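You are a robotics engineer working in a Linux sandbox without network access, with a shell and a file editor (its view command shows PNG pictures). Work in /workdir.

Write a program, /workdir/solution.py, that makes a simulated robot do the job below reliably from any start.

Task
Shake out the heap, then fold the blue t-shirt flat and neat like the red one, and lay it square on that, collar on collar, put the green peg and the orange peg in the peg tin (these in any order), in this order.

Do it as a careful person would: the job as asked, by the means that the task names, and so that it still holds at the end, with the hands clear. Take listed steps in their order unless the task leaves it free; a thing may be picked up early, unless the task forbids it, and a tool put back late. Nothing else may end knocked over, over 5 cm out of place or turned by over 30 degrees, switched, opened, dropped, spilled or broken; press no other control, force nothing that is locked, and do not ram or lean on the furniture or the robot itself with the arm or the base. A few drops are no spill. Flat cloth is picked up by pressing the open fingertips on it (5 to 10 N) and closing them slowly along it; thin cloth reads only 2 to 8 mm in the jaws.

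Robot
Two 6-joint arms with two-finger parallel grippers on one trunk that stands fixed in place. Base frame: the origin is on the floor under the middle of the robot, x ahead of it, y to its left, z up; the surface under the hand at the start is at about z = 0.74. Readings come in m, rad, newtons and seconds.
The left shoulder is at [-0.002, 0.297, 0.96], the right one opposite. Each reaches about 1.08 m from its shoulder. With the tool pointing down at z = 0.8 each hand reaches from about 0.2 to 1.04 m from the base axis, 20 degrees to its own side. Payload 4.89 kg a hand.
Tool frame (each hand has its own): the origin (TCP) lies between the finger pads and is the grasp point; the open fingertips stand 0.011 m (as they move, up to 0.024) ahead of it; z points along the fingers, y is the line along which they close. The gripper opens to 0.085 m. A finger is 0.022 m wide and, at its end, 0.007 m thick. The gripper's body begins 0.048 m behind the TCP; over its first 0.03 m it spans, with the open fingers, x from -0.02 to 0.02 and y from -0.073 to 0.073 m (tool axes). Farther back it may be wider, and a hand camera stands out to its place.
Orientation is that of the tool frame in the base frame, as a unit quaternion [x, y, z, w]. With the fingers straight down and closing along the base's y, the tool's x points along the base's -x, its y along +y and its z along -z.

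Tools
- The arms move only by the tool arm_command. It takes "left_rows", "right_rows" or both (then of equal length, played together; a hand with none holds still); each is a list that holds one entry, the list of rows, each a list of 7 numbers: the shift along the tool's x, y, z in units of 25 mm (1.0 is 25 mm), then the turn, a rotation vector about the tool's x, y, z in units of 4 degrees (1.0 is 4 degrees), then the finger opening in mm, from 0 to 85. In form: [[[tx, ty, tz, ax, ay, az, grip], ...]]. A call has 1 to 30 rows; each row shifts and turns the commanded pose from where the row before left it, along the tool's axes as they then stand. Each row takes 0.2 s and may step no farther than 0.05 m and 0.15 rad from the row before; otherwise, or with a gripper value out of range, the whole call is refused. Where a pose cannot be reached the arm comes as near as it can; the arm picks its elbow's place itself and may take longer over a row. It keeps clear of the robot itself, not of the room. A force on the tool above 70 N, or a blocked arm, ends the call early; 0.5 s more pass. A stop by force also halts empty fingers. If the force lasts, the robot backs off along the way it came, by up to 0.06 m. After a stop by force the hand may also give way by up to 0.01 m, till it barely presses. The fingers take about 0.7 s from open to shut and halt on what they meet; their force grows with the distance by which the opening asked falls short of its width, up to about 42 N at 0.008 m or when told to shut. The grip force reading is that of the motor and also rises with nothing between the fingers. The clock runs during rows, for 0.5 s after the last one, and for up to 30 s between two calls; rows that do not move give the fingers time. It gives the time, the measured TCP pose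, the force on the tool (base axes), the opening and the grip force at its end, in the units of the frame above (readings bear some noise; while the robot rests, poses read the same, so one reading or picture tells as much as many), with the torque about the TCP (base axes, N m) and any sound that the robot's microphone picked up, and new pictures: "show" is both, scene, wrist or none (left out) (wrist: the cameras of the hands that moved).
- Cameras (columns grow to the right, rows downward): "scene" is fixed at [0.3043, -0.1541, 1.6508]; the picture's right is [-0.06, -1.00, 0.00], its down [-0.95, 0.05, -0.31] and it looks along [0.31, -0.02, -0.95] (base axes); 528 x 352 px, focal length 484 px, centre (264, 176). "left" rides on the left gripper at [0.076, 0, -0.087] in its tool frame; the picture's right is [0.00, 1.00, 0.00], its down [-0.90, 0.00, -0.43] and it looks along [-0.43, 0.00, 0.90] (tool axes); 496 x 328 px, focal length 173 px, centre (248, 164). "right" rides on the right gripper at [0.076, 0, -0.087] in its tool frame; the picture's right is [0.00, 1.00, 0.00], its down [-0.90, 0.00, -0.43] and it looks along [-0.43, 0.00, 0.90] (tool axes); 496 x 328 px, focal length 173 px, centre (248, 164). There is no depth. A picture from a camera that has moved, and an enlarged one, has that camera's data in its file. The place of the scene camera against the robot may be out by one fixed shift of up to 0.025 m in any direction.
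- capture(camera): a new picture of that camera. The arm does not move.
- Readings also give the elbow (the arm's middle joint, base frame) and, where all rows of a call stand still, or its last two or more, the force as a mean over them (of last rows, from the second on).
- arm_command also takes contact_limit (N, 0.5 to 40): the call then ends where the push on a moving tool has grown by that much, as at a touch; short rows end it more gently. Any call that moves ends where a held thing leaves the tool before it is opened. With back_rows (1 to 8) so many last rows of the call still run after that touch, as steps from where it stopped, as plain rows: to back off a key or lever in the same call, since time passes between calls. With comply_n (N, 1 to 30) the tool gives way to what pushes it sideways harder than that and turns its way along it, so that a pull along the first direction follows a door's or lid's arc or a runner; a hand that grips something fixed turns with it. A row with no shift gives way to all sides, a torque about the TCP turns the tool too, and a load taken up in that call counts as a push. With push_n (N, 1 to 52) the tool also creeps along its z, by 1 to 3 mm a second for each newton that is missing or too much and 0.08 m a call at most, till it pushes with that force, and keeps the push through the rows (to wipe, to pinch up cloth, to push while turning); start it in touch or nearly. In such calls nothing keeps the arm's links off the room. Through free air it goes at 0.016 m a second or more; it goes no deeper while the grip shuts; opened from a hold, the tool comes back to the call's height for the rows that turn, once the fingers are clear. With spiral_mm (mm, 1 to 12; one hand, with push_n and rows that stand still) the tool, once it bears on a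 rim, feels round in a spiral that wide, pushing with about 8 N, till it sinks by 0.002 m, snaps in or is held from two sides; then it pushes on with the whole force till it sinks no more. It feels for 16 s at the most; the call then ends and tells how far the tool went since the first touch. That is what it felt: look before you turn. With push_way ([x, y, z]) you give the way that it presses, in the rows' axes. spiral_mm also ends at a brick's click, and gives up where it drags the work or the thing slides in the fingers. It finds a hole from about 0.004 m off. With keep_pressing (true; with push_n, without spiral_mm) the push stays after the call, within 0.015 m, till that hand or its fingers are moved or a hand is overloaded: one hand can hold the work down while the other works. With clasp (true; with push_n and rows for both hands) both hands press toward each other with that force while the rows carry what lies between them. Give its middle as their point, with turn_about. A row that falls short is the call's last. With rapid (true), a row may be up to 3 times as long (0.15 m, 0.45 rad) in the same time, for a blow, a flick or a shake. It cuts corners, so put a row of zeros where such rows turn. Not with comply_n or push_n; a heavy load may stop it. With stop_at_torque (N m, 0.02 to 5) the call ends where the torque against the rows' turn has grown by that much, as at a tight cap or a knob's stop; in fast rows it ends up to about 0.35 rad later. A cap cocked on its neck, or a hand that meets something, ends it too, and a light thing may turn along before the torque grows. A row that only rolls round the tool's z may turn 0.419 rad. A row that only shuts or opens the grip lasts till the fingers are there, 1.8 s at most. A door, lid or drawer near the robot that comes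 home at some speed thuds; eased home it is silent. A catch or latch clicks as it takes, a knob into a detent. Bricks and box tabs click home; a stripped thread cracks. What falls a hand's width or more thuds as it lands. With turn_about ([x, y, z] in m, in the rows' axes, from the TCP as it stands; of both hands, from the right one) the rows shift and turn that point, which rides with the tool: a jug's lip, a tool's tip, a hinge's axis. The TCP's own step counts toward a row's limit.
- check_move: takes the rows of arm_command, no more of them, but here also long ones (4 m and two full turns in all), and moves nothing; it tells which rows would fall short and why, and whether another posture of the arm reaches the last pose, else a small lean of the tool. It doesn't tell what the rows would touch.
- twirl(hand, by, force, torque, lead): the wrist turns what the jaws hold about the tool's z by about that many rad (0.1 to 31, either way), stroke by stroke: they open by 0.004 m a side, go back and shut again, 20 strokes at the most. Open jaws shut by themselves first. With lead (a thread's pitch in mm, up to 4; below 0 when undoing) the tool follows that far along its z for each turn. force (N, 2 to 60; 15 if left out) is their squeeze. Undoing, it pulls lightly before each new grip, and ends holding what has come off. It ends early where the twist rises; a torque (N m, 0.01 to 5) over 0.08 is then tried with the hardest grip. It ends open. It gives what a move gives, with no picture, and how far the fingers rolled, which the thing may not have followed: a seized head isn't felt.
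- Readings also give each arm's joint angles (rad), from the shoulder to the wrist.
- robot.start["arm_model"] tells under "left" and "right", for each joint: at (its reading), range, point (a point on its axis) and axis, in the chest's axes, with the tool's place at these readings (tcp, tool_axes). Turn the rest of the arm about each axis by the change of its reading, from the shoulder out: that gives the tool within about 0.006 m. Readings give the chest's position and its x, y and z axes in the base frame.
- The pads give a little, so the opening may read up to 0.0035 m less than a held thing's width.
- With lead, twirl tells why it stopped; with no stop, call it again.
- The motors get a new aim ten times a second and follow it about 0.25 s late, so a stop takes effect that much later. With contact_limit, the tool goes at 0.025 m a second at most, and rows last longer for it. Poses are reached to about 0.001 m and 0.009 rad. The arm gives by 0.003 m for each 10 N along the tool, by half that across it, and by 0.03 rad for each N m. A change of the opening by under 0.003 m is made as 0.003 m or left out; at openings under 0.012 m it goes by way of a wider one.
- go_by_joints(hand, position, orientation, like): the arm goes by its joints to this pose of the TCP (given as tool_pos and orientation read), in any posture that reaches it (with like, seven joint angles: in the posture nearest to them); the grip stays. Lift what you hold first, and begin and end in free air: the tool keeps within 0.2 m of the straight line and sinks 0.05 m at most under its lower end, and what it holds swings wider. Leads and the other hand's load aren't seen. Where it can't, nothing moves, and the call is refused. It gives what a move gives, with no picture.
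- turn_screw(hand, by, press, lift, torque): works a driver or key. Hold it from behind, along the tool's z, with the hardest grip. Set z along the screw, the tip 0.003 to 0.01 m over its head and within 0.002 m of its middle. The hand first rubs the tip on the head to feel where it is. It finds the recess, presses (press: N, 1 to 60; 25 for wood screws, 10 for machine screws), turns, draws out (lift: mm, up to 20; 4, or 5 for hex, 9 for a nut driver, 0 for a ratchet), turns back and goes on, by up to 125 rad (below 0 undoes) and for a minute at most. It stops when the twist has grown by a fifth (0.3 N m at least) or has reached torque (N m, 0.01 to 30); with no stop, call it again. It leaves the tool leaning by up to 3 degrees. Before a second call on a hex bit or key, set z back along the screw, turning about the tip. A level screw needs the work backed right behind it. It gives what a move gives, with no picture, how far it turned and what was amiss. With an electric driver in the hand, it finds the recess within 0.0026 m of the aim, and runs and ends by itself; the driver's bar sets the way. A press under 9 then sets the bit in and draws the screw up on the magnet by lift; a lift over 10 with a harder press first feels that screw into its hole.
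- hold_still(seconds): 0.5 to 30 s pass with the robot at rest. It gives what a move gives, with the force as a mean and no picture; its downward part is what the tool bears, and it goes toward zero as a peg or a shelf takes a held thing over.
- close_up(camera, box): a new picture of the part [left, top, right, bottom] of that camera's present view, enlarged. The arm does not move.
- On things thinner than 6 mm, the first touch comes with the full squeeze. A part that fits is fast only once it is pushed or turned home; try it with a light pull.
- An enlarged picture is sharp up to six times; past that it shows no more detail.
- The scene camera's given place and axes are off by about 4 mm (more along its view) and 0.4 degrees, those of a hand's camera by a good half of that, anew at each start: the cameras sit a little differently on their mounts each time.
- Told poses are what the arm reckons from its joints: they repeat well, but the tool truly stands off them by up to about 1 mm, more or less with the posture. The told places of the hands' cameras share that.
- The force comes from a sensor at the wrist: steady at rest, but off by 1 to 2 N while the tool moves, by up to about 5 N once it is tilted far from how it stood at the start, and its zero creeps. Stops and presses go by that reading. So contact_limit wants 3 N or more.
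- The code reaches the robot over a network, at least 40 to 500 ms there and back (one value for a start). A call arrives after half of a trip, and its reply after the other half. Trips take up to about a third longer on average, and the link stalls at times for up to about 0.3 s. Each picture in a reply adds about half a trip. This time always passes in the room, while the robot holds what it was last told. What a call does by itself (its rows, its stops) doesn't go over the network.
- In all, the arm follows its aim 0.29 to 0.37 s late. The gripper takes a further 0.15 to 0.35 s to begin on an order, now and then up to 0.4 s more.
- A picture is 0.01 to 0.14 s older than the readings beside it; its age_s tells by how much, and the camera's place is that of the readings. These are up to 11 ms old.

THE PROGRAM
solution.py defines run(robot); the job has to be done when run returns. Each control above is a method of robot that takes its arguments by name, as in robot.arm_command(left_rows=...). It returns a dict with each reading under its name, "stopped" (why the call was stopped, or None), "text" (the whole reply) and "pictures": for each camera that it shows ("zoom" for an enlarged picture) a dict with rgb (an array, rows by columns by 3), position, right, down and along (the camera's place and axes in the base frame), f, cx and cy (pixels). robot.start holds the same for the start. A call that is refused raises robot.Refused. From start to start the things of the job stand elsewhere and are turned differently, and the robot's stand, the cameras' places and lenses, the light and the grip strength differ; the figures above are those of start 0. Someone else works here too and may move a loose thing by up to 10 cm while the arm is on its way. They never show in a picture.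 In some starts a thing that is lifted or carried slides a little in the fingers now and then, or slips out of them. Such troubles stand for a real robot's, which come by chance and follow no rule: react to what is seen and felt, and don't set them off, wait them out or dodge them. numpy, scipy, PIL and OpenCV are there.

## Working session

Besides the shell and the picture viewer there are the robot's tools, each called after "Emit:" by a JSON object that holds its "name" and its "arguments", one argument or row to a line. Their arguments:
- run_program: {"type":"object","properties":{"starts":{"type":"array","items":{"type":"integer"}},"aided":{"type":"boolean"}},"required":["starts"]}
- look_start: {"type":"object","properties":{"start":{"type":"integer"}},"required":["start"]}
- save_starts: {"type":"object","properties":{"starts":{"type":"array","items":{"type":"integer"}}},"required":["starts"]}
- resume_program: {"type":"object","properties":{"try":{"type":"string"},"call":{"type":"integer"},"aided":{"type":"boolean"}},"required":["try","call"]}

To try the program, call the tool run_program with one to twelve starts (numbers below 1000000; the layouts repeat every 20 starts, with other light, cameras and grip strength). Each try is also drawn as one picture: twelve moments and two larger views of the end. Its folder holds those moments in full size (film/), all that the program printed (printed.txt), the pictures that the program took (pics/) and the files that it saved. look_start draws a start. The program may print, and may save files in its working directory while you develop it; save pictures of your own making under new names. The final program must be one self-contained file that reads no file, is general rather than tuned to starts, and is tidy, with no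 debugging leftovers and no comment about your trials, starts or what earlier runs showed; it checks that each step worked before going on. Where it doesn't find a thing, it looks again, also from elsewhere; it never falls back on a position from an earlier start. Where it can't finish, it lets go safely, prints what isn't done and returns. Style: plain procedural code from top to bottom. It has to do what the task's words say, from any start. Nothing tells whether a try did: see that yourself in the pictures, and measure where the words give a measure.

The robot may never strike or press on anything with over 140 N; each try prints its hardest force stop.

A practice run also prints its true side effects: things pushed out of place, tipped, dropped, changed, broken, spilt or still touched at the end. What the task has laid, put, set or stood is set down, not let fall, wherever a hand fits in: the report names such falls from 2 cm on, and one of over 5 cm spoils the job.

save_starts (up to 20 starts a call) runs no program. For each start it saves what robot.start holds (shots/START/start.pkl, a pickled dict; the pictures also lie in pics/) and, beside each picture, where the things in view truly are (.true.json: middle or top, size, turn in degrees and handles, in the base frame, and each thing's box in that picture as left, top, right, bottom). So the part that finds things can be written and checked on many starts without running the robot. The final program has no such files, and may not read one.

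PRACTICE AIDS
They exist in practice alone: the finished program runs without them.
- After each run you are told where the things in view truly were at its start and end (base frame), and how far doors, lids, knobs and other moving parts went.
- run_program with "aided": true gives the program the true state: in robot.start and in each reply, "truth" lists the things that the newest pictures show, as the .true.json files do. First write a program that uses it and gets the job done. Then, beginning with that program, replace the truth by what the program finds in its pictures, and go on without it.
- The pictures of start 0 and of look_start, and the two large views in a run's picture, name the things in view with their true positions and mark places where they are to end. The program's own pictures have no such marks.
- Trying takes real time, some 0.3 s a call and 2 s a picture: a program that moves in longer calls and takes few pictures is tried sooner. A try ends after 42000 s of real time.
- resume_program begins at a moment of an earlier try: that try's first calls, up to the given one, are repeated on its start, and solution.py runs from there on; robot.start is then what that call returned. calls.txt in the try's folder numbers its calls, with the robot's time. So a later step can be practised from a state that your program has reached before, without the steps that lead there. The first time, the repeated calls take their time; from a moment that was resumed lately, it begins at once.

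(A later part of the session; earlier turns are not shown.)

```bash
cd /workdir; ls; wc -l src/*.py; cat build.sh; cat src/a_move.py
```

```text
act1.py
build.sh
data
dv.py
e.py
fake.py
kin.py
lib0.py
lib1.py
m3.py
main.py
mall.sh
meas.py
mk.py
mock.py
mont.py
pics
pv.py
row.py
runs
see1.py
sheet.py
shots
slots
solution.py
src
src_r5
src_r6
start0
stash.sh
t.py
tv.py
util.py
v
watch.log
watch.sh
x1.py
x2.py
x3.py
  207 src/a_move.py
  319 src/b_see.py
  346 src/c_cloth.py
  137 src/d_job.py
   49 src/y_round.py
   95 src/z_dev.py
 1153 total
cat src/a_move.py src/b_see.py src/c_cloth.py src/d_job.py > main.py
cat main.py src/z_dev.py src/y_round.py > solution.py
"""Shake out and fold the blue t-shirt, stack it on the red one, put both pegs in their tin.

Lengths are in metres, angles in degrees, finger gaps in millimetres. A hand's place is
that of its shut fingertips. Headings are measured from the base's x towards its y.
"""
import cv2
import numpy as np
from scipy.spatial.transform import Rotation

TABLE = 0.74
PILE_TOP = TABLE + 0.042
TIN_RIM = TABLE + 0.035
TIN_SIZE = (0.1, 0.06)
FINGER = 0.024
UP = np.array([0.0, 0.0, 1.0])
ARM_BASE = {"left": np.array([0.06, 0.42]), "right": np.array([0.06, -0.42])}
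SIDE = {"left": 1, "right": -1}

SHIRT_LENGTH = 0.43
SHIRT_HALF_WIDTH = 0.152

state = {}


class Failure(Exception):
    """A step did not work."""


# ---------------------------------------------------------------- geometry

def unit(heading):
    return np.array([np.cos(np.radians(heading)), np.sin(np.radians(heading))])


def heading_of(vector):
    return np.degrees(np.arctan2(vector[1], vector[0]))


def wrap(angle, low=-180, period=360):
    return (angle - low) % period + low


def at(point, z):
    return np.array([point[0], point[1], z])


def to_frame(frame, points):
    """Base coordinates as (along, across) in a frame, which is (origin, heading)."""
    origin, heading = frame
    return (np.asarray(points) - origin) @ np.array([unit(heading), unit(heading + 90)]).T


def from_frame(frame, along, across):
    origin, heading = frame
    return origin + along * unit(heading) + across * unit(heading + 90)


def lean(tilt, towards):
    """The turn that swings downward fingers by tilt towards a heading."""
    return Rotation.from_rotvec(np.radians(tilt) * at(unit(towards - 90), 0))


def down(yaw=0, tilt=0, towards=0):
    """Fingers down; they close at right angles to the heading yaw."""
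    return lean(tilt, towards) * Rotation.from_euler("z", yaw, degrees=True) * Rotation.from_quat([0, 1, 0, 0])


def lean_and_yaw(orientation):
    """An orientation as three numbers (rad) that can be blended."""
    z = orientation.apply(UP)
    axis = np.cross(-UP, z)
    axis *= np.arccos(np.clip(-z[2], -1, 1)) / max(np.linalg.norm(axis), 1e-9)
    upright = Rotation.from_rotvec(-axis) * orientation
    return np.array([axis[0], axis[1], np.radians(heading_of(upright.apply([-1, 0, 0])))])


def out_of_reach(hand, point, orientation):
    """By how much the wrist would be too far from, and too near to, the arm's base."""
    z = orientation.apply(UP)
    wrist = point - 0.266 * z
    far = np.linalg.norm(wrist[:2] - ARM_BASE[hand]) - 0.105 - np.sqrt(max(0.795**2 - (wrist[2] - 0.96)**2, 0))
    near = 0.285 - np.linalg.norm((point - 0.289 * z)[:2] - ARM_BASE[hand])
    return far, near


def reachable(hand, point, orientation, level=False):
    """The orientation, leant as little as brings the point in reach; level: far out, keep the fingertips level."""
    far, near = out_of_reach(hand, point, orientation)
    if max(far, near) <= 0:
        return orientation
    way = (point[:2] - ARM_BASE[hand]) * (1 if far > 0 else -1)
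    if level and far > 0:
        across = orientation.apply([1, 0, 0])[:2]
        way = across * np.sign(across @ way)
    for tilt in range(1, 56):
        leant = lean(tilt, heading_of(way)) * orientation
        if max(out_of_reach(hand, point, leant)) <= 0:
            break
    return leant


def finger_setback(gap):
    """How far the open fingertips stand behind the shut ones."""
    swing = gap / 114.3 - 0.094
    return 0.05715 * (0.9956 - np.sqrt(1 - swing**2))


# ---------------------------------------------------------------- moving

def orientation_of(hand):
    return Rotation.from_quat(state["reply"][hand + "_orientation"])


def place_of(hand):
    return np.array(state["reply"][hand + "_tool_pos"]) + orientation_of(hand).apply(FINGER * UP)


def opening_of(hand):
    return state["reply"][hand + "_opening"] * 1000


def rows_for(hand, poses):
    orientation = orientation_of(hand)
    centre = place_of(hand) - orientation.apply(FINGER * UP)
    rows = []
    for point, turned, gap in poses:
        target = point - turned.apply(FINGER * UP)
        shift = orientation.inv().apply(target - centre) / 0.025
        turn = np.degrees((orientation.inv() * turned).as_rotvec()) / 4
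        rows.append([float(number) for number in (*shift, *turn, gap)])
        centre, orientation = target, turned
    return rows


def play(paths, **options):
    """Run one row for each (point, orientation, gap) of each hand. True if a touch ended it."""
    count = len(next(iter(paths.values())))
    for part in np.array_split(np.arange(count), int(np.ceil(count / 30))):
        rows = {hand + "_rows": [rows_for(hand, [path[i] for i in part])] for hand, path in paths.items()}
        try:
            state["reply"] = state["robot"].arm_command(**rows, **options)
        except state["robot"].Refused as refusal:
            raise Failure(f"a move was refused: {refusal}")
        for hand, path in paths.items():
            state["gap"][hand] = path[part[-1]][2]
        if state["reply"]["stopped"]:
            if "contact_limit" in options:
                return True
            raise Failure(f"a move was stopped: {state['reply']['stopped']}")
        short = max(np.linalg.norm(place_of(hand) - path[part[-1]][0]) for hand, path in paths.items())
        if short > 0.02 and "push_n" not in options:
            raise Failure("an arm fell short of its goal")
    return False


def blend(hand, start, end, count):
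    """Count poses on the straight way from one pose to the next."""
    first, last = lean_and_yaw(start[1]), lean_and_yaw(end[1])
    poses = []
    for share in np.arange(1, count + 1) / count:
        point = start[0] + (end[0] - start[0]) * share
        angles = first + (last - first) * share
        orientation = Rotation.from_rotvec(at(angles, 0)) * down(np.degrees(angles[2]))
        poses.append((point, reachable(hand, point, orientation), end[2]))
    return poses


def move(goals, step=0.045, **options):
    """Take the hands together through their waypoints: (point[, orientation[, gap]])."""
    last = {hand: (place_of(hand), orientation_of(hand), state["gap"][hand]) for hand in goals}
    paths = {hand: [] for hand in goals}
    for waypoints in zip(*goals.values()):
        ends = {}
        for hand, waypoint in zip(goals, waypoints):
            point, orientation, gap = (*waypoint, *last[hand][len(waypoint):])
            point = np.array(point, float)
            ends[hand] = (point, reachable(hand, point, orientation), gap)
        count = max(int(np.linalg.norm(ends[hand][0] - last[hand][0]) / step) + 1 for hand in goals)
        while True:
            leg = {hand: blend(hand, last[hand], ends[hand], count) for hand in goals}
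            turn = max((a[1].inv() * b[1]).magnitude()
                       for hand in goals for a, b in zip([last[hand]] + leg[hand], leg[hand]))
            if turn < 0.13 or count > 60:
                break
            count += 1 + count // 6
        for hand in goals:
            paths[hand] += leg[hand]
        last = ends
    return play(paths, **options)


def staying(hand, gaps):
    """Poses that only work the fingers; the faint sway keeps each row to its 0.2 s."""
    point, orientation = place_of(hand), orientation_of(hand)
    return [(point + orientation.apply([0.0004 * (i % 2 == 0), 0, 0]), orientation, gap) for i, gap in enumerate(gaps)]


def pair(middle, z, span, line, yaw, splay=(15, 10)):
    """Waypoints for both hands, the left one span from the right along the heading line."""
    return {hand: (at(middle + SIDE[hand] * span / 2 * unit(line), z), down(yaw, tilt, line + 90 + 90 * SIDE[hand]))
            for hand, tilt in zip(SIDE, splay)}


def move_pair(pairs, **options):
    return move({hand: [waypoint[hand] for waypoint in pairs] for hand in SIDE}, **options)
```

```bash
cd /workdir; cat src/b_see.py
```

```text
# ---------------------------------------------------------------- seeing

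def project(picture, points):
    offset = np.asarray(points, float) - picture["position"]
    depth = offset @ picture["along"]
    return np.stack([picture["cx"] + picture["f"] * (offset @ picture["right"]) / depth,
                     picture["cy"] + picture["f"] * (offset @ picture["down"]) / depth], -1)


def top_view(picture, centre, size, z, cell):
    """The picture as a map of the plane at height z, with log colour ratios for each cell."""
    axes = [c + cell * np.arange(int(s / 2 / cell), -int(s / 2 / cell) - 1, -1) for c, s in zip(centre, size)]
    xy = np.stack(np.meshgrid(*axes, indexing="ij"), -1)
    pixels = (project(picture, np.dstack([xy, np.full(xy.shape[:2], z)])) - 0.5).astype(np.float32)
    image = np.ascontiguousarray(picture["rgb"], np.float32)
    rgb = cv2.remap(image, pixels[..., 0], pixels[..., 1], cv2.INTER_LINEAR, borderMode=cv2.BORDER_REPLICATE)
    seen = ((pixels >= 0) & (pixels <= np.array(image.shape[1::-1]) - 1)).all(-1)
    seen[[0, -1]] = seen[:, [0, -1]] = False
    red, green, blue = np.log(rgb + 4).transpose(2, 0, 1)
    return {"xy": xy, "cell": cell, "seen": seen, "rgb": rgb,
            "warm": red - blue, "red": red - green, "yellow": green - blue}


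def photograph(centre, size, z, height, left_place):
    """An enlarged picture of a patch, taken by the right hand from above, the left hand out of the way."""
    orientation = down(0, 10, 180)
    point = at(centre, z + height) - orientation.apply([0.076, 0, -0.087 - FINGER])
    move({"right": [(point, orientation, 85)], "left": [(*left_place, 36)]}, show="wrist")
    corners = [at(centre + np.multiply(size, (a, b)) / 2, z) for a in (-1, 1) for b in (-1, 1)]
    pixels = project(state["reply"]["pictures"]["right"], corners)
    full = np.array(state["reply"]["pictures"]["right"]["rgb"].shape[1::-1])
    box = full * min(1, (np.ptp(pixels, axis=0) / full).max())
    low = np.clip((pixels.min(0) + pixels.max(0) - box) / 2, 0, full - box)
    reply = state["robot"].close_up(camera="right", box=[int(round(p)) for p in (*low, *(low + box))])
    return reply["pictures"]["zoom"]


def look(centre, size, z, height, cell=0.002):
    centre = np.array(centre, float)
    aside = (np.array([max(centre[0], 0.5), min(centre[1] + 0.5, 0.45), 1.02]), down(0))
    return top_view(photograph(centre, size, z, height, aside), centre, size, z, cell)


def disc(view, radius):
    width = 2 * max(1, round(radius / view["cell"])) + 1
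    return cv2.getStructuringElement(cv2.MORPH_ELLIPSE, (width, width))


def grown(view, mask, radius):
    return cv2.dilate(mask.astype(np.uint8), disc(view, radius)) > 0


def shrunk(view, mask, radius):
    return cv2.erode(mask.astype(np.uint8), disc(view, radius)) > 0


def opened(view, mask, radius):
    return grown(view, shrunk(view, mask & view["seen"], radius), radius)


def closed(view, mask, radius):
    return shrunk(view, grown(view, mask, radius), radius)


def filled(mask):
    contours, _ = cv2.findContours(mask.astype(np.uint8), cv2.RETR_EXTERNAL, cv2.CHAIN_APPROX_NONE)
    return cv2.drawContours(np.zeros(mask.shape, np.uint8), contours, -1, 1, -1) > 0


def blobs(mask):
    """The largest connected patches of a mask, the largest first."""
    count, labels, stats, _ = cv2.connectedComponentsWithStats(mask.astype(np.uint8), connectivity=4)
    return [labels == i for i in sorted(range(1, count), key=lambda i: -stats[i, cv2.CC_STAT_AREA])[:12]]


def in_full_view(view, patch):
    return view["seen"][grown(view, patch, 0.003)].all()


def within(view, low, high):
    return ((view["xy"] >= low) & (view["xy"] <= high)).all(-1)


def box_around(points):
    """Middle, length, width and heading of the smallest rectangle around the points."""
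    corners = cv2.boxPoints(cv2.minAreaRect((points * 1000).astype(np.float32))).astype(float) / 1000
    short, long = sorted([corners[1] - corners[0], corners[2] - corners[1]], key=np.linalg.norm)
    return {"middle": corners.mean(0), "length": np.linalg.norm(long), "width": np.linalg.norm(short),
            "heading": wrap(heading_of(long), -90, 180)}


def edges(local, stations):
    """The left and the right edge of points in a frame, at stations along it."""
    bands = [local[abs(local[:, 0] - station) < 0.005, 1] for station in stations]
    if min(len(band) for band in bands) == 0:
        raise Failure("the cloth is not where it should lie")
    return np.array([band.max() for band in bands]), np.array([band.min() for band in bands])


def centred(frame, points, stations):
    """The frame, shifted sideways and turned to run midway between the two edges."""
    middles = np.mean(edges(to_frame(frame, points), stations), axis=0)
    first, second = np.triu_indices(len(stations), 1)
    slope = np.median((middles[second] - middles[first]) / (stations[second] - stations[first]))
    return from_frame(frame, 0, np.median(middles - slope * stations)), frame[1] + np.degrees(np.arctan(slope))


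def find_mat(view):
    """The mat is the plain rectangle around a blue heap."""
    for heap in blobs(opened(view, view["warm"] < -0.25, 0.004))[:3]:
        ring = grown(view, filled(heap), 0.07) & ~grown(view, filled(heap), 0.03)
        warm, red = np.median(view["warm"][ring]), np.median(view["red"][ring])
        patches = blobs(opened(view, (abs(view["warm"] - warm) < 0.22) & (abs(view["red"] - red) < 0.1), 0.008))
        if warm - np.median(view["warm"][heap]) < 0.85 or not patches:
            continue
        mask = filled(max(patches, key=lambda patch: (patch & ring).sum()))
        x = np.where(mask, view["xy"][..., 0], np.nan)[:, mask.sum(0) > 0.6 * mask.sum(0).max()]
        y = np.where(mask, view["xy"][..., 1], np.nan)[mask.sum(1) > 0.6 * mask.sum(1).max()]
        low = np.array([np.median(np.nanmin(x, 0)), np.median(np.nanmin(y, 1))])
        high = np.array([np.median(np.nanmax(x, 0)), np.percentile(np.nanmax(y, 1), 70)])
        if (high - low > 0.45).all() and (high - low < 0.62).all():
            return {"low": low, "high": high, "middle": (low + high) / 2, "warm": warm, "red": red}
    return None


def find_cloth(view, mat):
    """The points that the blue t-shirt covers on and around the mat, and those of its white print."""
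    blue = opened(view, (view["warm"] < mat["warm"] - 0.85) & within(view, mat["low"] - 0.05, mat["high"] + 0.05), 0.002)
    pale = (view["warm"] < mat["warm"] - 0.35) & within(view, mat["low"] + 0.008, mat["high"] - 0.008)
    patches = blobs(opened(view, blue | (pale & grown(view, blue, 0.016)), 0.002))
    if not blue.any() or not patches:
        raise Failure("the blue t-shirt is not to be seen")
    mask = filled(max(patches, key=lambda patch: (patch & blue).sum()))
    white = opened(view, shrunk(view, mask, 0.006) & pale & ~blue, 0.002)
    return view["xy"][mask], view["xy"][white]


def far_ends(points):
    """Two places to lift the cloth by, the left one first.

    For a heap they are the ends of its longest diameter. That of a spread shirt is a diagonal,
    by which it would hang askew, so one end gives way to the corner farthest from it.
    """
    hull = cv2.convexHull(points.astype(np.float32))[:, 0]
    distances = np.linalg.norm(hull[:, None] - hull[None], axis=2)
    ends = hull[list(np.unravel_index(distances.argmax(), distances.shape))]
    if distances.max() > 0.42:
        apex = hull[abs((hull - ends[0]) @ unit(heading_of(ends[1] - ends[0]) + 90)).argmax()]
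        ends = [apex, max(ends, key=lambda end: abs(end[1] - apex[1]))]
    return sorted([points[np.linalg.norm(points - end, axis=1) < 0.038].mean(0) for end in ends], key=lambda p: -p[1])


def find_hem(points, white, heading):
    """The frame on the middle of a straight hem that faces about this heading."""
    for _ in range(2):
        local = to_frame((np.zeros(2), heading), points)
        near = local[:, 0] > local[:, 0].max() - 0.07
        corners = [points[near][np.argmax(local[near] @ [1.2, side])] for side in (1, -1)]
        heading = heading_of(corners[0] - corners[1]) - 90
    if not 0.22 < np.linalg.norm(corners[0] - corners[1]) < 0.34:
        return None
    frame = ((corners[0] + corners[1]) / 2, heading)
    across = np.arange(-0.1, 0.101, 0.02)
    rim, _ = edges(to_frame(frame, points)[:, ::-1], across)
    slope, offset = np.polyfit(across, rim, 1)
    frame = (from_frame(frame, offset, 0), wrap(heading - np.degrees(slope), -135))
    local = to_frame(frame, points)
    if abs(rim - offset - slope * across).max() > 0.009 or local[:, 0].max() > 0.025 or local[:, 0].min() > -0.12:
        return None
    left, right = edges(local, np.arange(-0.025, -0.101, -0.015))
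    middle = (left[0] + right[0]) / 2
    if left[0] - right[0] > 0.345 or min(left[1:].min() - middle, middle - right[1:].max()) < SHIRT_HALF_WIDTH - 0.025:
        return None
    if (to_frame(frame, white)[:, 0] > -0.09).sum() > 100:
        return None
    return from_frame(frame, 0, middle), frame[1]


def front_is_up(frame, white):
    """A collar that has flopped over the back shows some of the print too, but less of it."""
    local = to_frame(frame, white)
    along = local[abs(local[:, 1]) < 0.05, 0]
    return len(along) > 200 and np.ptp(np.percentile(along, [3, 97])) > 0.061


def find_back(points, white, hem):
    """The frame from collar to hem, if the shirt lies on its front with its hem away from the robot."""
    if abs(hem[1]) > 12 or len(white) > 100 or to_frame(hem, points)[:, 0].min() > 0.07 - SHIRT_LENGTH:
        return None
    frame = centred(hem, points, np.arange(-0.2, -0.025, 0.015))
    local = to_frame(frame, points)
    top = local[:, 0].min()
    neck = from_frame(frame, top, np.clip(local[local[:, 0] < top + 0.035, 1].mean() / 2, -0.012, 0.012))
    return neck, heading_of(frame[0] - neck)


def lies_flat(frame, points):
    local = to_frame(frame, points)
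    if local[:, 0].max() < SHIRT_LENGTH - 0.025 or abs(local[local[:, 0] < 0.035, 1].mean()) > 0.015:
        return False
    left, right = edges(local, np.arange(0.08, 0.4, 0.02))
    return min(left.min(), -right.max()) > SHIRT_HALF_WIDTH - 0.02


def is_strip(frame, points, width):
    """Whether the shirt lies at full length with both sides folded in."""
    local = to_frame(frame, points)
    if np.ptp(local[:, 0]) < SHIRT_LENGTH - 0.012:
        return False
    left, right = edges(local, local[:, 0].min() + np.arange(0.045, 0.39, 0.01))
    return abs(left - right - width).max() < 0.024


def sleeve_tip(frame, points, side):
    """The outermost point of a sleeve, as (along, outward)."""
    local = to_frame(frame, points) * [1, side]
    local = local[local[:, 0] < 0.21]
    return local[np.argmax(local @ [-0.15, 1])]


def hem_corner(frame, points, side):
    """A corner of the hem, as (along, outward)."""
    local = to_frame(frame, points) * [1, side]
    local = local[local[:, 0] > 0.28]
    return local[np.argmax(local @ [0.6, 1])]


def inside_edge(frame, points, across, inset):
    """The point that lies inset inside the cloth's edge at the frame's low end."""
    _, low = edges(to_frame(frame, points)[:, ::-1], [across])
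    return from_frame(frame, low[0] + inset, across)


def measure_bundle(frame, points):
    """The frame on the middle of the bundle's fold, pointing to its collar, its size and what sticks out."""
    stations = to_frame(frame, points)[:, 0].min() + np.arange(0.03, 0.17, 0.01)
    frame = centred(frame, points, stations)
    local = to_frame(frame, points)
    left, right = edges(local, stations)
    across = np.arange(-0.06, 0.061, 0.01)
    slope, fold = np.polyfit(across, edges(local[:, ::-1], across)[1], 1)
    width = np.median(left - right)
    return {"frame": (from_frame(frame, fold, 0), frame[1] - np.degrees(slope) / 2), "width": width,
            "length": local[:, 0].max() - fold, "excess": abs(local[:, 1]).max() - width / 2, "askew": np.degrees(slope)}


def red_cloth(view):
    return view["seen"] & (view["red"] > 0.62) & (view["yellow"] < 0.25 * view["warm"])


def find_pile(view):
    """The frame on the middle of the red t-shirt, pointing to its collar, and its size."""
    red = closed(view, red_cloth(view), 0.013)
    red &= grown(view, opened(view, red, 0.02), 0.008)
    for patch in blobs(opened(view, red, 0.003))[:2]:
        points = view["xy"][patch]
        box = box_around(points)
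        if 0.18 < box["length"] < 0.26 and 0.15 < box["width"] < 0.21 and in_full_view(view, patch):
            stations = np.arange(-0.06, 0.061, 0.01)
            frame = centred((box["middle"], box["heading"]), points, stations)
            local = to_frame(frame, points)
            left, right = edges(local, stations)
            collar, fold = local[:, 0].max(), np.median(edges(local[:, ::-1], stations)[1])
            return {"frame": (from_frame(frame, (collar + fold) / 2, 0), frame[1]), "length": collar - fold,
                    "width": np.median(left - right), "right": points[:, 1].min()}
    return None


def find_stacked(view, mat, pile):
    """The frame on the collar of the blue t-shirt on the pile, and whether it covers the red one squarely."""
    patches = blobs(opened(view, closed(view, view["warm"] < mat["warm"] - 0.85, 0.012), 0.004))
    if not patches:
        return None
    points = view["xy"][patches[0]]
    local = to_frame(pile["frame"], points)
    stations = local[:, 0].max() - np.arange(0.04, 0.18, 0.01)
    frame = centred(pile["frame"], points, stations)
    collar = (from_frame(frame, to_frame(frame, points)[:, 0].max(), 0), frame[1])
    offsets = [local[:, 0].max() - pile["length"] / 2, *np.mean(edges(local, stations), axis=0)]
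    showing = opened(view, red_cloth(view), 0.003).sum() * view["cell"]**2
    return collar, max(np.abs(offsets)) < 0.022 and showing < 0.004


def peg_colour(view, colour, mat):
    if colour == "green":
        mask = (view["red"] < mat["red"] - 0.42) & (view["yellow"] > 0.1)
    else:
        hue = view["yellow"] / np.maximum(view["warm"], 0.1)
        mask = (view["red"] > mat["red"] + 0.13) & (hue > 0.27) & (hue < 0.53)
    return opened(view, mask, 0.001)


def find_peg(view, colour, mat, tin):
    """The box around a peg, and whether it lies in the tin."""
    mask = peg_colour(view, colour, mat)
    inside = (abs(to_frame((tin["middle"], tin["heading"]), view["xy"])) < [tin["length"] / 2, tin["width"] / 2]).all(-1)
    for patch in blobs(closed(view, mask & ~inside, 0.003)):
        points = view["xy"][patch]
        box = box_around(points)
        if 0.058 < box["length"] < 0.088 and 0.009 < box["width"] < 0.028 and in_full_view(view, patch):
            axis = np.linalg.svd(points - points.mean(0), full_matrices=False)[2][0]
            return {**box, "heading": wrap(heading_of(axis), -80, 180), "in_tin": False}
    if (mask & inside).sum() * view["cell"]**2 > 0.0002:
        return {"in_tin": True}
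    return None


def find_tin(view, mat):
    """The box around the tin's rim. Shadows blur its yellow, so the best of several outlines is taken."""
    misfit, best = 0.025, None
    for margin in np.arange(0.15, 0.7, 0.05):
        mask = (view["yellow"] > mat["warm"] - mat["red"] + margin) & (view["red"] < 0.55 * view["yellow"])
        for patch in blobs(opened(view, filled(closed(view, mask & view["seen"], 0.002)), 0.006))[:4]:
            box = box_around(view["xy"][patch])
            empty = 1 - patch.sum() * view["cell"]**2 / max(box["length"] * box["width"], 1e-6)
            error = abs(box["length"] - TIN_SIZE[0]) + abs(box["width"] - TIN_SIZE[1]) + 0.1 * abs(empty)
            if error < misfit and in_full_view(view, patch):
                misfit, best = error, box
    return best
```

```bash
cd /workdir; cat src/c_cloth.py
```

```text
# ---------------------------------------------------------------- handling cloth

def holds_cloth(hands):
    return all(1.2 < opening_of(hand) < 30 for hand in hands)


def check_hold(hands):
    if not holds_cloth(hands):
        raise Failure("the cloth slipped out of the fingers")


def release(ways, gap=30):
    """Open the fingers, then lift each hand off by its shift."""
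    paths = {}
    for hand, way in ways.items():
        points = [place_of(hand) + np.multiply(way, share) for share in (0.2, 0.55, 1)]
        paths[hand] = staying(hand, [gap] * 5) + [(p, reachable(hand, p, orientation_of(hand)), gap) for p in points]
    play(paths)


def let_go(place, height=0.0):
    """After a mishap: set down around place whatever the hands still hold, and lift them clear."""
    shut = [hand for hand in SIDE if state["gap"][hand] < 15]
    try:
        if shut and max(place_of(hand)[2] for hand in shut) > TABLE + 0.03:
            shift = place - np.mean([place_of(hand)[:2] for hand in shut], axis=0)
            height = max(height, *(place_of(hand)[2] for hand in shut))
            move({hand: [(at(place_of(hand)[:2] + share * shift, z),)
                         for share, z in ((0, height), (1, height), (1, min(height, TABLE + 0.06)))] for hand in shut})
            move({hand: [(at(place_of(hand), TABLE + 0.012),)] for hand in shut}, contact_limit=6)
    except Failure as failure:
        print(f"While setting down, {failure}.")
    try:
        release({hand: 0.08 * UP * (place_of(hand)[2] < 0.95) for hand in SIDE}, 36)
    except Failure as failure:
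        print(f"While letting go, {failure}.")


def pinch(grips, gap=36, thickness=0.003, clearance=0.07):
    """Press the open fingertips on the cloth at each (point, orientation) and shut them slowly."""
    goals = {}
    for hand, (point, orientation) in grips.items():
        orientation = reachable(hand, at(point, TABLE), orientation, level=True)
        slant = 0.011 * abs(orientation.apply([1, 0, 0])[2]) + gap / 2000 * abs(orientation.apply([0, 1, 0])[2])
        touch = at(point, TABLE + thickness + 0.003 + slant) + orientation.apply(finger_setback(gap) * UP)
        goals[hand] = [(touch + clearance * UP, orientation, gap), (touch + 0.008 * UP,), (touch,)]
    move(goals)
    gaps = [gap] * 3 + list(np.linspace(gap, 0, 7)[1:]) + [0]
    play({hand: [(place_of(hand), orientation_of(hand), g) for g in gaps] for hand in grips}, push_n=7)
    if holds_cloth(grips):
        return True
    release({hand: 0.07 * UP for hand in grips}, gap)
    return False


def pinch_edge(frame, points, places, inset, orientations, thickness=0.003):
    """Pinch the edge at the frame's low end, each hand at its place across it; farther in if that fails."""
    for extra in (0, 0.007, 0.014):
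        grips = {hand: (inside_edge(frame, points, places[hand], inset + extra), orientations[hand]) for hand in SIDE}
        if pinch(grips, thickness=thickness):
            return
    raise Failure("the edge of the cloth could not be gripped")


def shake():
    """Flick the hanging shirt down and up."""
    shifts = [0.1 * UP * share for share in (-1, -1, 0, 0, -1, -1, 0, 0)]
    play({hand: [(place_of(hand) + shift, orientation_of(hand), 0) for shift in shifts] for hand in SIDE}, rapid=True)
    check_hold(SIDE)


def turn_over(targets, rise, tilt, end_height):
    """Carry the pinched cloth over in an arch to each hand's target, leaning the hand along the way."""
    count = max(7, int(max(np.linalg.norm(target - place_of(hand)[:2]) for hand, target in targets.items()) / 0.027))
    goals = {}
    for hand, target in targets.items():
        start = place_of(hand)
        way = at(target, TABLE + end_height) - start
        goals[hand] = [(start + way * (1 - np.cos(np.pi * share)) / 2 + rise * np.sin(np.pi * share) * UP,
                        lean(tilt[hand] * share, heading_of(-way)) * orientation_of(hand), 0)
                       for share in np.arange(1, count + 1) / count]
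    move(goals, step=0.048)


def hand_span():
    return np.linalg.norm(place_of("left") - place_of("right"))


def look_at_cloth(mat):
    return find_cloth(look(mat["middle"], (0.54, 0.62), TABLE + 0.005, 0.51), mat)


# ---------------------------------------------------------------- spreading the shirt

def front_shows(mat, middle):
    """Whether the scene camera sees the printed side on top of the shirt that the hands have laid."""
    picture = state["robot"].capture(camera="scene")["pictures"]["scene"]
    _, white = find_cloth(top_view(picture, mat["middle"], (0.54, 0.62), TABLE + 0.005, 0.002), mat)
    return front_is_up((middle, 0), white)


def shake_out(mat, ends):
    """Lift the shirt by two ends, stretch and shake it, and lay it on its front. Gives the heading of its hem."""
    x, y = mat["middle"] + [0, 0.02]
    line = heading_of(ends[0] - ends[1])
    yaw = max(line, 90) - 180
    grips = {"left": (ends[0], down(yaw, 12, yaw)), "right": (ends[1], down(yaw, 12, yaw + 180))}
    if not pinch(grips, 40, 0.005, 0.12):
        raise Failure("the t-shirt could not be gripped")
    span, splay = hand_span(), (25, 25)
    wider = max(span, min(span + 0.04, 0.25))
    move_pair([pair((x, y), 0.98, wider, (line + 90) / 2, (yaw - 90) / 2, splay),
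               pair((x + 0.05, y), 1.11, max(span, 0.25), 90, -90, splay)])
    taut = move_pair([pair((x + 0.05, y), 1.11, max(span, 0.385), 90, -90, splay)], contact_limit=5)
    span = hand_span() - 0.015 * taut
    shake()
    for way, heading in ((-1, 0), (1, 180)):
        move_pair([pair((x - way * 0.2, y), 1.0, span, 90, -90, splay),
                   pair((x + way * 0.02, y), 0.78, span, 90, -90, (15, 25)),
                   pair((x + way * 0.12, y), 0.763, span, 90, -90, (15, 25))])
        if way == 1 or not front_shows(mat, np.array([x, y])):
            break
        move_pair([pair((x - 0.1, y), 0.95, span, 90, -90, splay), pair((x - 0.16, y), 1.1, span, 90, -90, splay)])
    release({"left": (0, 0.02, 0.08), "right": (0, -0.02, 0.08)})
    return heading


def hang_by_hem(mat, hem, points, front_up, neck):
    """Lift the shirt by its hem and lay it on its front, the hem away from the robot.

    Where that takes half a turn, the hem is laid to the left first. Gives the heading of the hem.
    """
    middle, heading = hem
    turn = wrap(180 * front_up - heading)
    half_way = abs(turn) > 110
    if half_way:
        turn = -wrap(heading + 90, 0, 180)
    line = (0 if half_way else 90) - turn
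    yaw = line if line < 135 else line - 180
    inward = (middle, heading + 180)
    across = np.sign(unit(line) @ unit(heading - 90)) * 0.125
    grips = pair(middle, TABLE, 0, line, yaw)
    pinch_edge(inward, points, {hand: SIDE[hand] * across for hand in SIDE}, 0.017, {hand: grips[hand][1] for hand in SIDE})
    span = hand_span()

    def hands(point, z, share=1.0):
        return pair(point, z, span, line + share * turn, yaw + share * turn)

    if half_way:
        x, y = min(mat["middle"][0], 0.52), neck[1]
        move_pair([hands((middle + (x, y)) / 2, 0.93, 0.2), hands((x, y), 1.2 if front_up else 1.08, 0.75),
                   hands((x, y), 0.95), hands((x, y + 0.09), 0.8), hands((x, y + 0.15), TABLE + 0.012)])
        release({hand: (0, 0.01, 0.08) for hand in SIDE})
        return 90
    move_pair([hands((middle + (mat["middle"][0], neck[1])) / 2, 0.93, 0.45), hands(neck + [0.07, 0], 1.22)])
    shake()
    move_pair([hands(neck - [0.03, 0], 1.147), hands(neck + [0.31, 0], 0.807), hands(neck + [0.402, 0], TABLE + 0.012)])
    release({hand: (0.01, 0, 0.08) for hand in SIDE})
    return 0


def hang_by_shoulders(frame, points, neck):
    """Lift the shirt by its shoulders, shake it and lay it out from the hem towards the robot, the collar at neck."""
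    splay, yaw = (15, 5), frame[1] + 90
    places = {hand: side * min(0.16, sleeve_tip(frame, points, side)[1] - 0.03) for hand, side in SIDE.items()}
    orientations = {hand: waypoint[1] for hand, waypoint in pair(neck, TABLE, 0, yaw, yaw, splay).items()}
    pinch_edge(frame, points, places, 0.018, orientations)
    drop, offset = to_frame(frame, [place_of(hand)[:2] for hand in SIDE]).mean(0)
    span, hang = hand_span() + 0.004, SHIRT_LENGTH - drop

    def hands(along, z):
        return pair(neck + [along, offset], TABLE + z, span, 90, 90, splay)

    move_pair([hands(0.17, 0.24), hands(0.38, hang + 0.11)])
    shake()
    move_pair([hands(SHIRT_LENGTH - 0.005, hang + 0.025), hands(drop + 0.06, 0.08), hands(drop - 0.008, 0.012)])
    release({hand: 0.08 * UP for hand in SIDE})


def spread(mat, neck):
    """Work the shirt until it lies flat on its front, sleeves out, the collar at neck. Gives its frame and points."""
    heading, smoothed = 0, False
    for _ in range(18):
        points, white = look_at_cloth(mat)
        try:
            hem = next(filter(None, (find_hem(points, white, guess) for guess in (heading, 0, 180, 90))), None)
            frame = hem and find_back(points, white, hem)
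            if frame and smoothed and lies_flat(frame, points):
                return frame, points
            smoothed = frame is not None and not smoothed
            if smoothed:
                hang_by_shoulders(frame, points, neck)
            elif hem:
                heading = hang_by_hem(mat, hem, points, front_is_up(hem, white), neck - [0.01, 0])
            else:
                heading = shake_out(mat, far_ends(points))
        except Failure as failure:
            print(f"While spreading the t-shirt, {failure}.")
            let_go(mat["middle"])
            smoothed = False
    raise Failure("the t-shirt would not lie flat")


# ---------------------------------------------------------------- folding

def fold_in(frame, side, grip, target, end_height):
    """Take the cloth at grip and lay it at target, both as (along, outward) on one side of the frame."""
    start, end = (from_frame(frame, along, side * outward) for along, outward in (grip, target))
    try:
        if pinch({"right": (start, down(frame[1]))}):
            turn_over({"right": end}, 0.35 * np.linalg.norm(end - start), {"right": 28}, end_height)
            release({"right": at(-0.03 * side * unit(frame[1] + 90), 0.07)})
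    except Failure as failure:
        print(f"While folding a side in, {failure}.")
        let_go(place_of("right")[:2])


def fold_sleeve(frame, points, side, half):
    """The first sleeve draws its crease inward; the second comes to lie on the first."""
    local = to_frame(frame, points) * [1, side]
    along = np.median(local[np.linalg.norm(local - sleeve_tip(frame, points, side), axis=1) < 0.035, 0])
    outward = local[abs(local[:, 0] - along) < 0.008, 1].max() - 0.017
    slack, end_height = (np.clip((outward - 0.19) / 3, 0.004, 0.011), 0.014) if side == 1 else (0.004, 0.02)
    fold_in(frame, side, (along, outward), (min(along, 0.125) - 0.005, 2 * (half + slack) - outward), end_height)


def fold_hem_corner(frame, points, side, half, length):
    grip = hem_corner(frame, points, side) - [0.022, 0.015]
    fold_in(frame, side, grip, (length - 0.024, 2 * (half - 0.003) - (SHIRT_HALF_WIDTH - 0.017)), 0.014)


def fold_sides(mat, frame, points, width):
    """Fold both sides in, sleeve and hem corner in turn, to leave a strip of this width. Gives its frame and points."""
    length = np.percentile(to_frame(frame, points)[:, 0], 99.5)
    body, stations = np.arange(0.23, 0.39, 0.02), np.arange(0.05, min(length - 0.03, 0.4), 0.01)
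    right_edge = np.median(edges(to_frame(frame, points), body)[1])
    half = width / 2
    for side in (1, -1):
        for _ in range(6):
            left, right = edges(to_frame(frame, points), stations)
            edge, excess = (left, left - half) if side == 1 else (-right, left - right - width)
            worst = excess.argmax()
            if excess[worst] < 0.015:
                break
            if excess[stations < 0.19].max() > 0.04:
                fold_sleeve(frame, points, side, half)
            elif excess[-1] > 0.021:
                fold_hem_corner(frame, points, side, half, length)
            else:
                grip = np.array([stations[worst], edge[worst] - 0.014])
                fold_in(frame, side, grip, grip - [0, 1.7 * excess[worst]], 0.016)
            points, _ = look_at_cloth(mat)
        else:
            raise Failure("a side would not stay folded")
        if side == 1:
            drift = np.clip(np.median(edges(to_frame(frame, points), body)[1]) - right_edge, -0.015, 0.015)
            half = np.clip(width - (np.median(left) - drift), half - 0.003, half + 0.003)
            frame = (from_frame(frame, 0, drift), frame[1])
    return centred(frame, points, stations), points


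def fold_in_half(frame, points):
    """Take the strip by its shoulders and lay them over the hem. Gives the frame where the bundle should lie."""
    length = np.percentile(to_frame(frame, points)[:, 0], 99.5)
    left, right = edges(to_frame(frame, points), [0.045])
    places = {"left": max(left[0] - 0.02, 0.06), "right": min(right[0] + 0.02, -0.06)}
    orientations = {hand: grip_across(hand, frame[1], 0, {"left": 20, "right": 4}) for hand in SIDE}
    pinch_edge(frame, points, places, 0.02, orientations, 0.007)
    drop = np.mean(to_frame(frame, [place_of(hand)[:2] for hand in SIDE])[:, 0])
    back = max(0.015, from_frame(frame, length, 0)[0] - 0.73)
    move({hand: [(place_of(hand) + at(-back * unit(frame[1]), 0.04),)] for hand in SIDE}, step=0.02)
    targets = {hand: from_frame(frame, length - back - drop + OPT["over"], places[hand]) for hand in SIDE}
    turn_over(targets, 0.115, {"left": 0, "right": 8}, 0.02)
    check_hold(SIDE)
    release({hand: at(0.015 * unit(frame[1]), 0.07) for hand in SIDE})
    return from_frame(frame, length - back - 0.1, 0), frame[1]


# ---------------------------------------------------------------- carrying the folded shirt

def grip_across(hand, heading, tilt, splay):
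    """Fingers that close along the heading, lean towards it by tilt and towards the other hand by splay."""
    return lean(tilt, heading) * down(heading + 90, splay[hand], heading - 90 * SIDE[hand])


def room_at(fold):
    """The splay of the hands and the greatest tilt at a fold that keep the left wrist off its base."""
    point = at(from_frame(fold, -0.01, OPT["grip"]), PILE_TOP)
    for tilt, left in ((22, 22), (22, 10), (15, 5), (10, 0), (5, -5), (0, -5), (0, -10)):
        splay = {"left": left, "right": 32 - left}
        if out_of_reach("left", point, grip_across("left", fold[1], tilt, splay))[1] <= 0:
            break
    return splay, tilt


def scoop(fold, floor):
    """Slide one finger of each hand under the bundle's fold and shut the other on top of it."""
    splay, tilt = room_at(fold)
    gaps = np.linspace(60, 0, 9)
    approach, closing = {}, {}
    for hand, side in SIDE.items():
        orientation = reachable(hand, at(from_frame(fold, -0.012, side * OPT["grip"]), floor), grip_across(hand, fold[1], tilt, splay))
        jaw = orientation.apply([0, 1, 0])
        jaw *= np.sign(jaw[:2] @ unit(fold[1]))
        z = floor + 0.0015 + 0.007 * jaw[2] + 0.011 * abs(orientation.apply([1, 0, 0])[2])
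        points = [at(from_frame(fold, 0.018 - 0.03 * gap / 60, side * OPT["grip"]), z) + jaw * max(gap, 12) / 2000
                  + orientation.apply(finger_setback(max(gap, 12)) * UP) for gap in gaps]
        approach[hand] = [(points[0] + 0.08 * UP, orientation, 60), (points[0] + 0.01 * UP,), (points[0],)]
        closing[hand] = [(point, orientation, gap) for point, gap in zip(points[1:], gaps[1:])]
        closing[hand] += [(points[-1] + 0.001 * i * UP, orientation, 0) for i in range(1, 5)]
    move(approach)
    play(closing)
    if not holds_cloth(SIDE):
        raise Failure("the folded t-shirt could not be gripped")


def carry(source, source_floor, target, target_floor, length):
    """Lift the bundle by its fold, touch its collar down at the new place and lay it back from there."""
    scoop(source, source_floor)
    held = to_frame(source, [place_of(hand)[:2] for hand in SIDE])[:, 1]
    hang = length - 0.015

    def hands(fold, along, z, share, like=source):
        return {hand: (at(from_frame(fold, along, across), z),
                       grip_across(hand, fold[1], share * room_at(fold)[1], room_at(like)[0]))
                for hand, across in zip(SIDE, held)}

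    move_pair([hands(source, 0.1, source_floor + 0.135, 0.5), hands(source, 0.12, PILE_TOP + hang + 0.035, 0)], step=OPT["lift"])
    check_hold(SIDE)
    # The wrists keep their splay until the collar rests, or the hanging bundle would swing askew.
    move_pair([hands(target, hang + 0.012, PILE_TOP + hang + 0.03, 0)], step=OPT["cross"])
    D['hook']()
    move_pair([hands(target, hang + 0.004, target_floor + hang - 0.02, 0), hands(target, 0.145, target_floor + 0.12, 0.5),
               hands(target, 0.07, target_floor + 0.045, 1, target), hands(target, 0.029, target_floor + 0.014, 1, target)], step=0.03)
    check_hold(SIDE)
    back = at(-unit(target[1]), 0)
    paths = {}
    for hand in SIDE:
        shifts = [((0.02 * back + 0.014 * UP) * share, 50 * share) for share in np.linspace(0.2, 1, 5)]
        shifts += [(0.021 * back + z * UP, 50) for z in (0.015, 0.022, 0.045, 0.08)]
        paths[hand] = [(place_of(hand) + shift, reachable(hand, place_of(hand) + shift, orientation_of(hand)), gap)
                       for shift, gap in shifts]
    play(paths)
    move({hand: [(place_of(hand) + [0.05, 0.03 * SIDE[hand], 0.08],)] for hand in SIDE})
```

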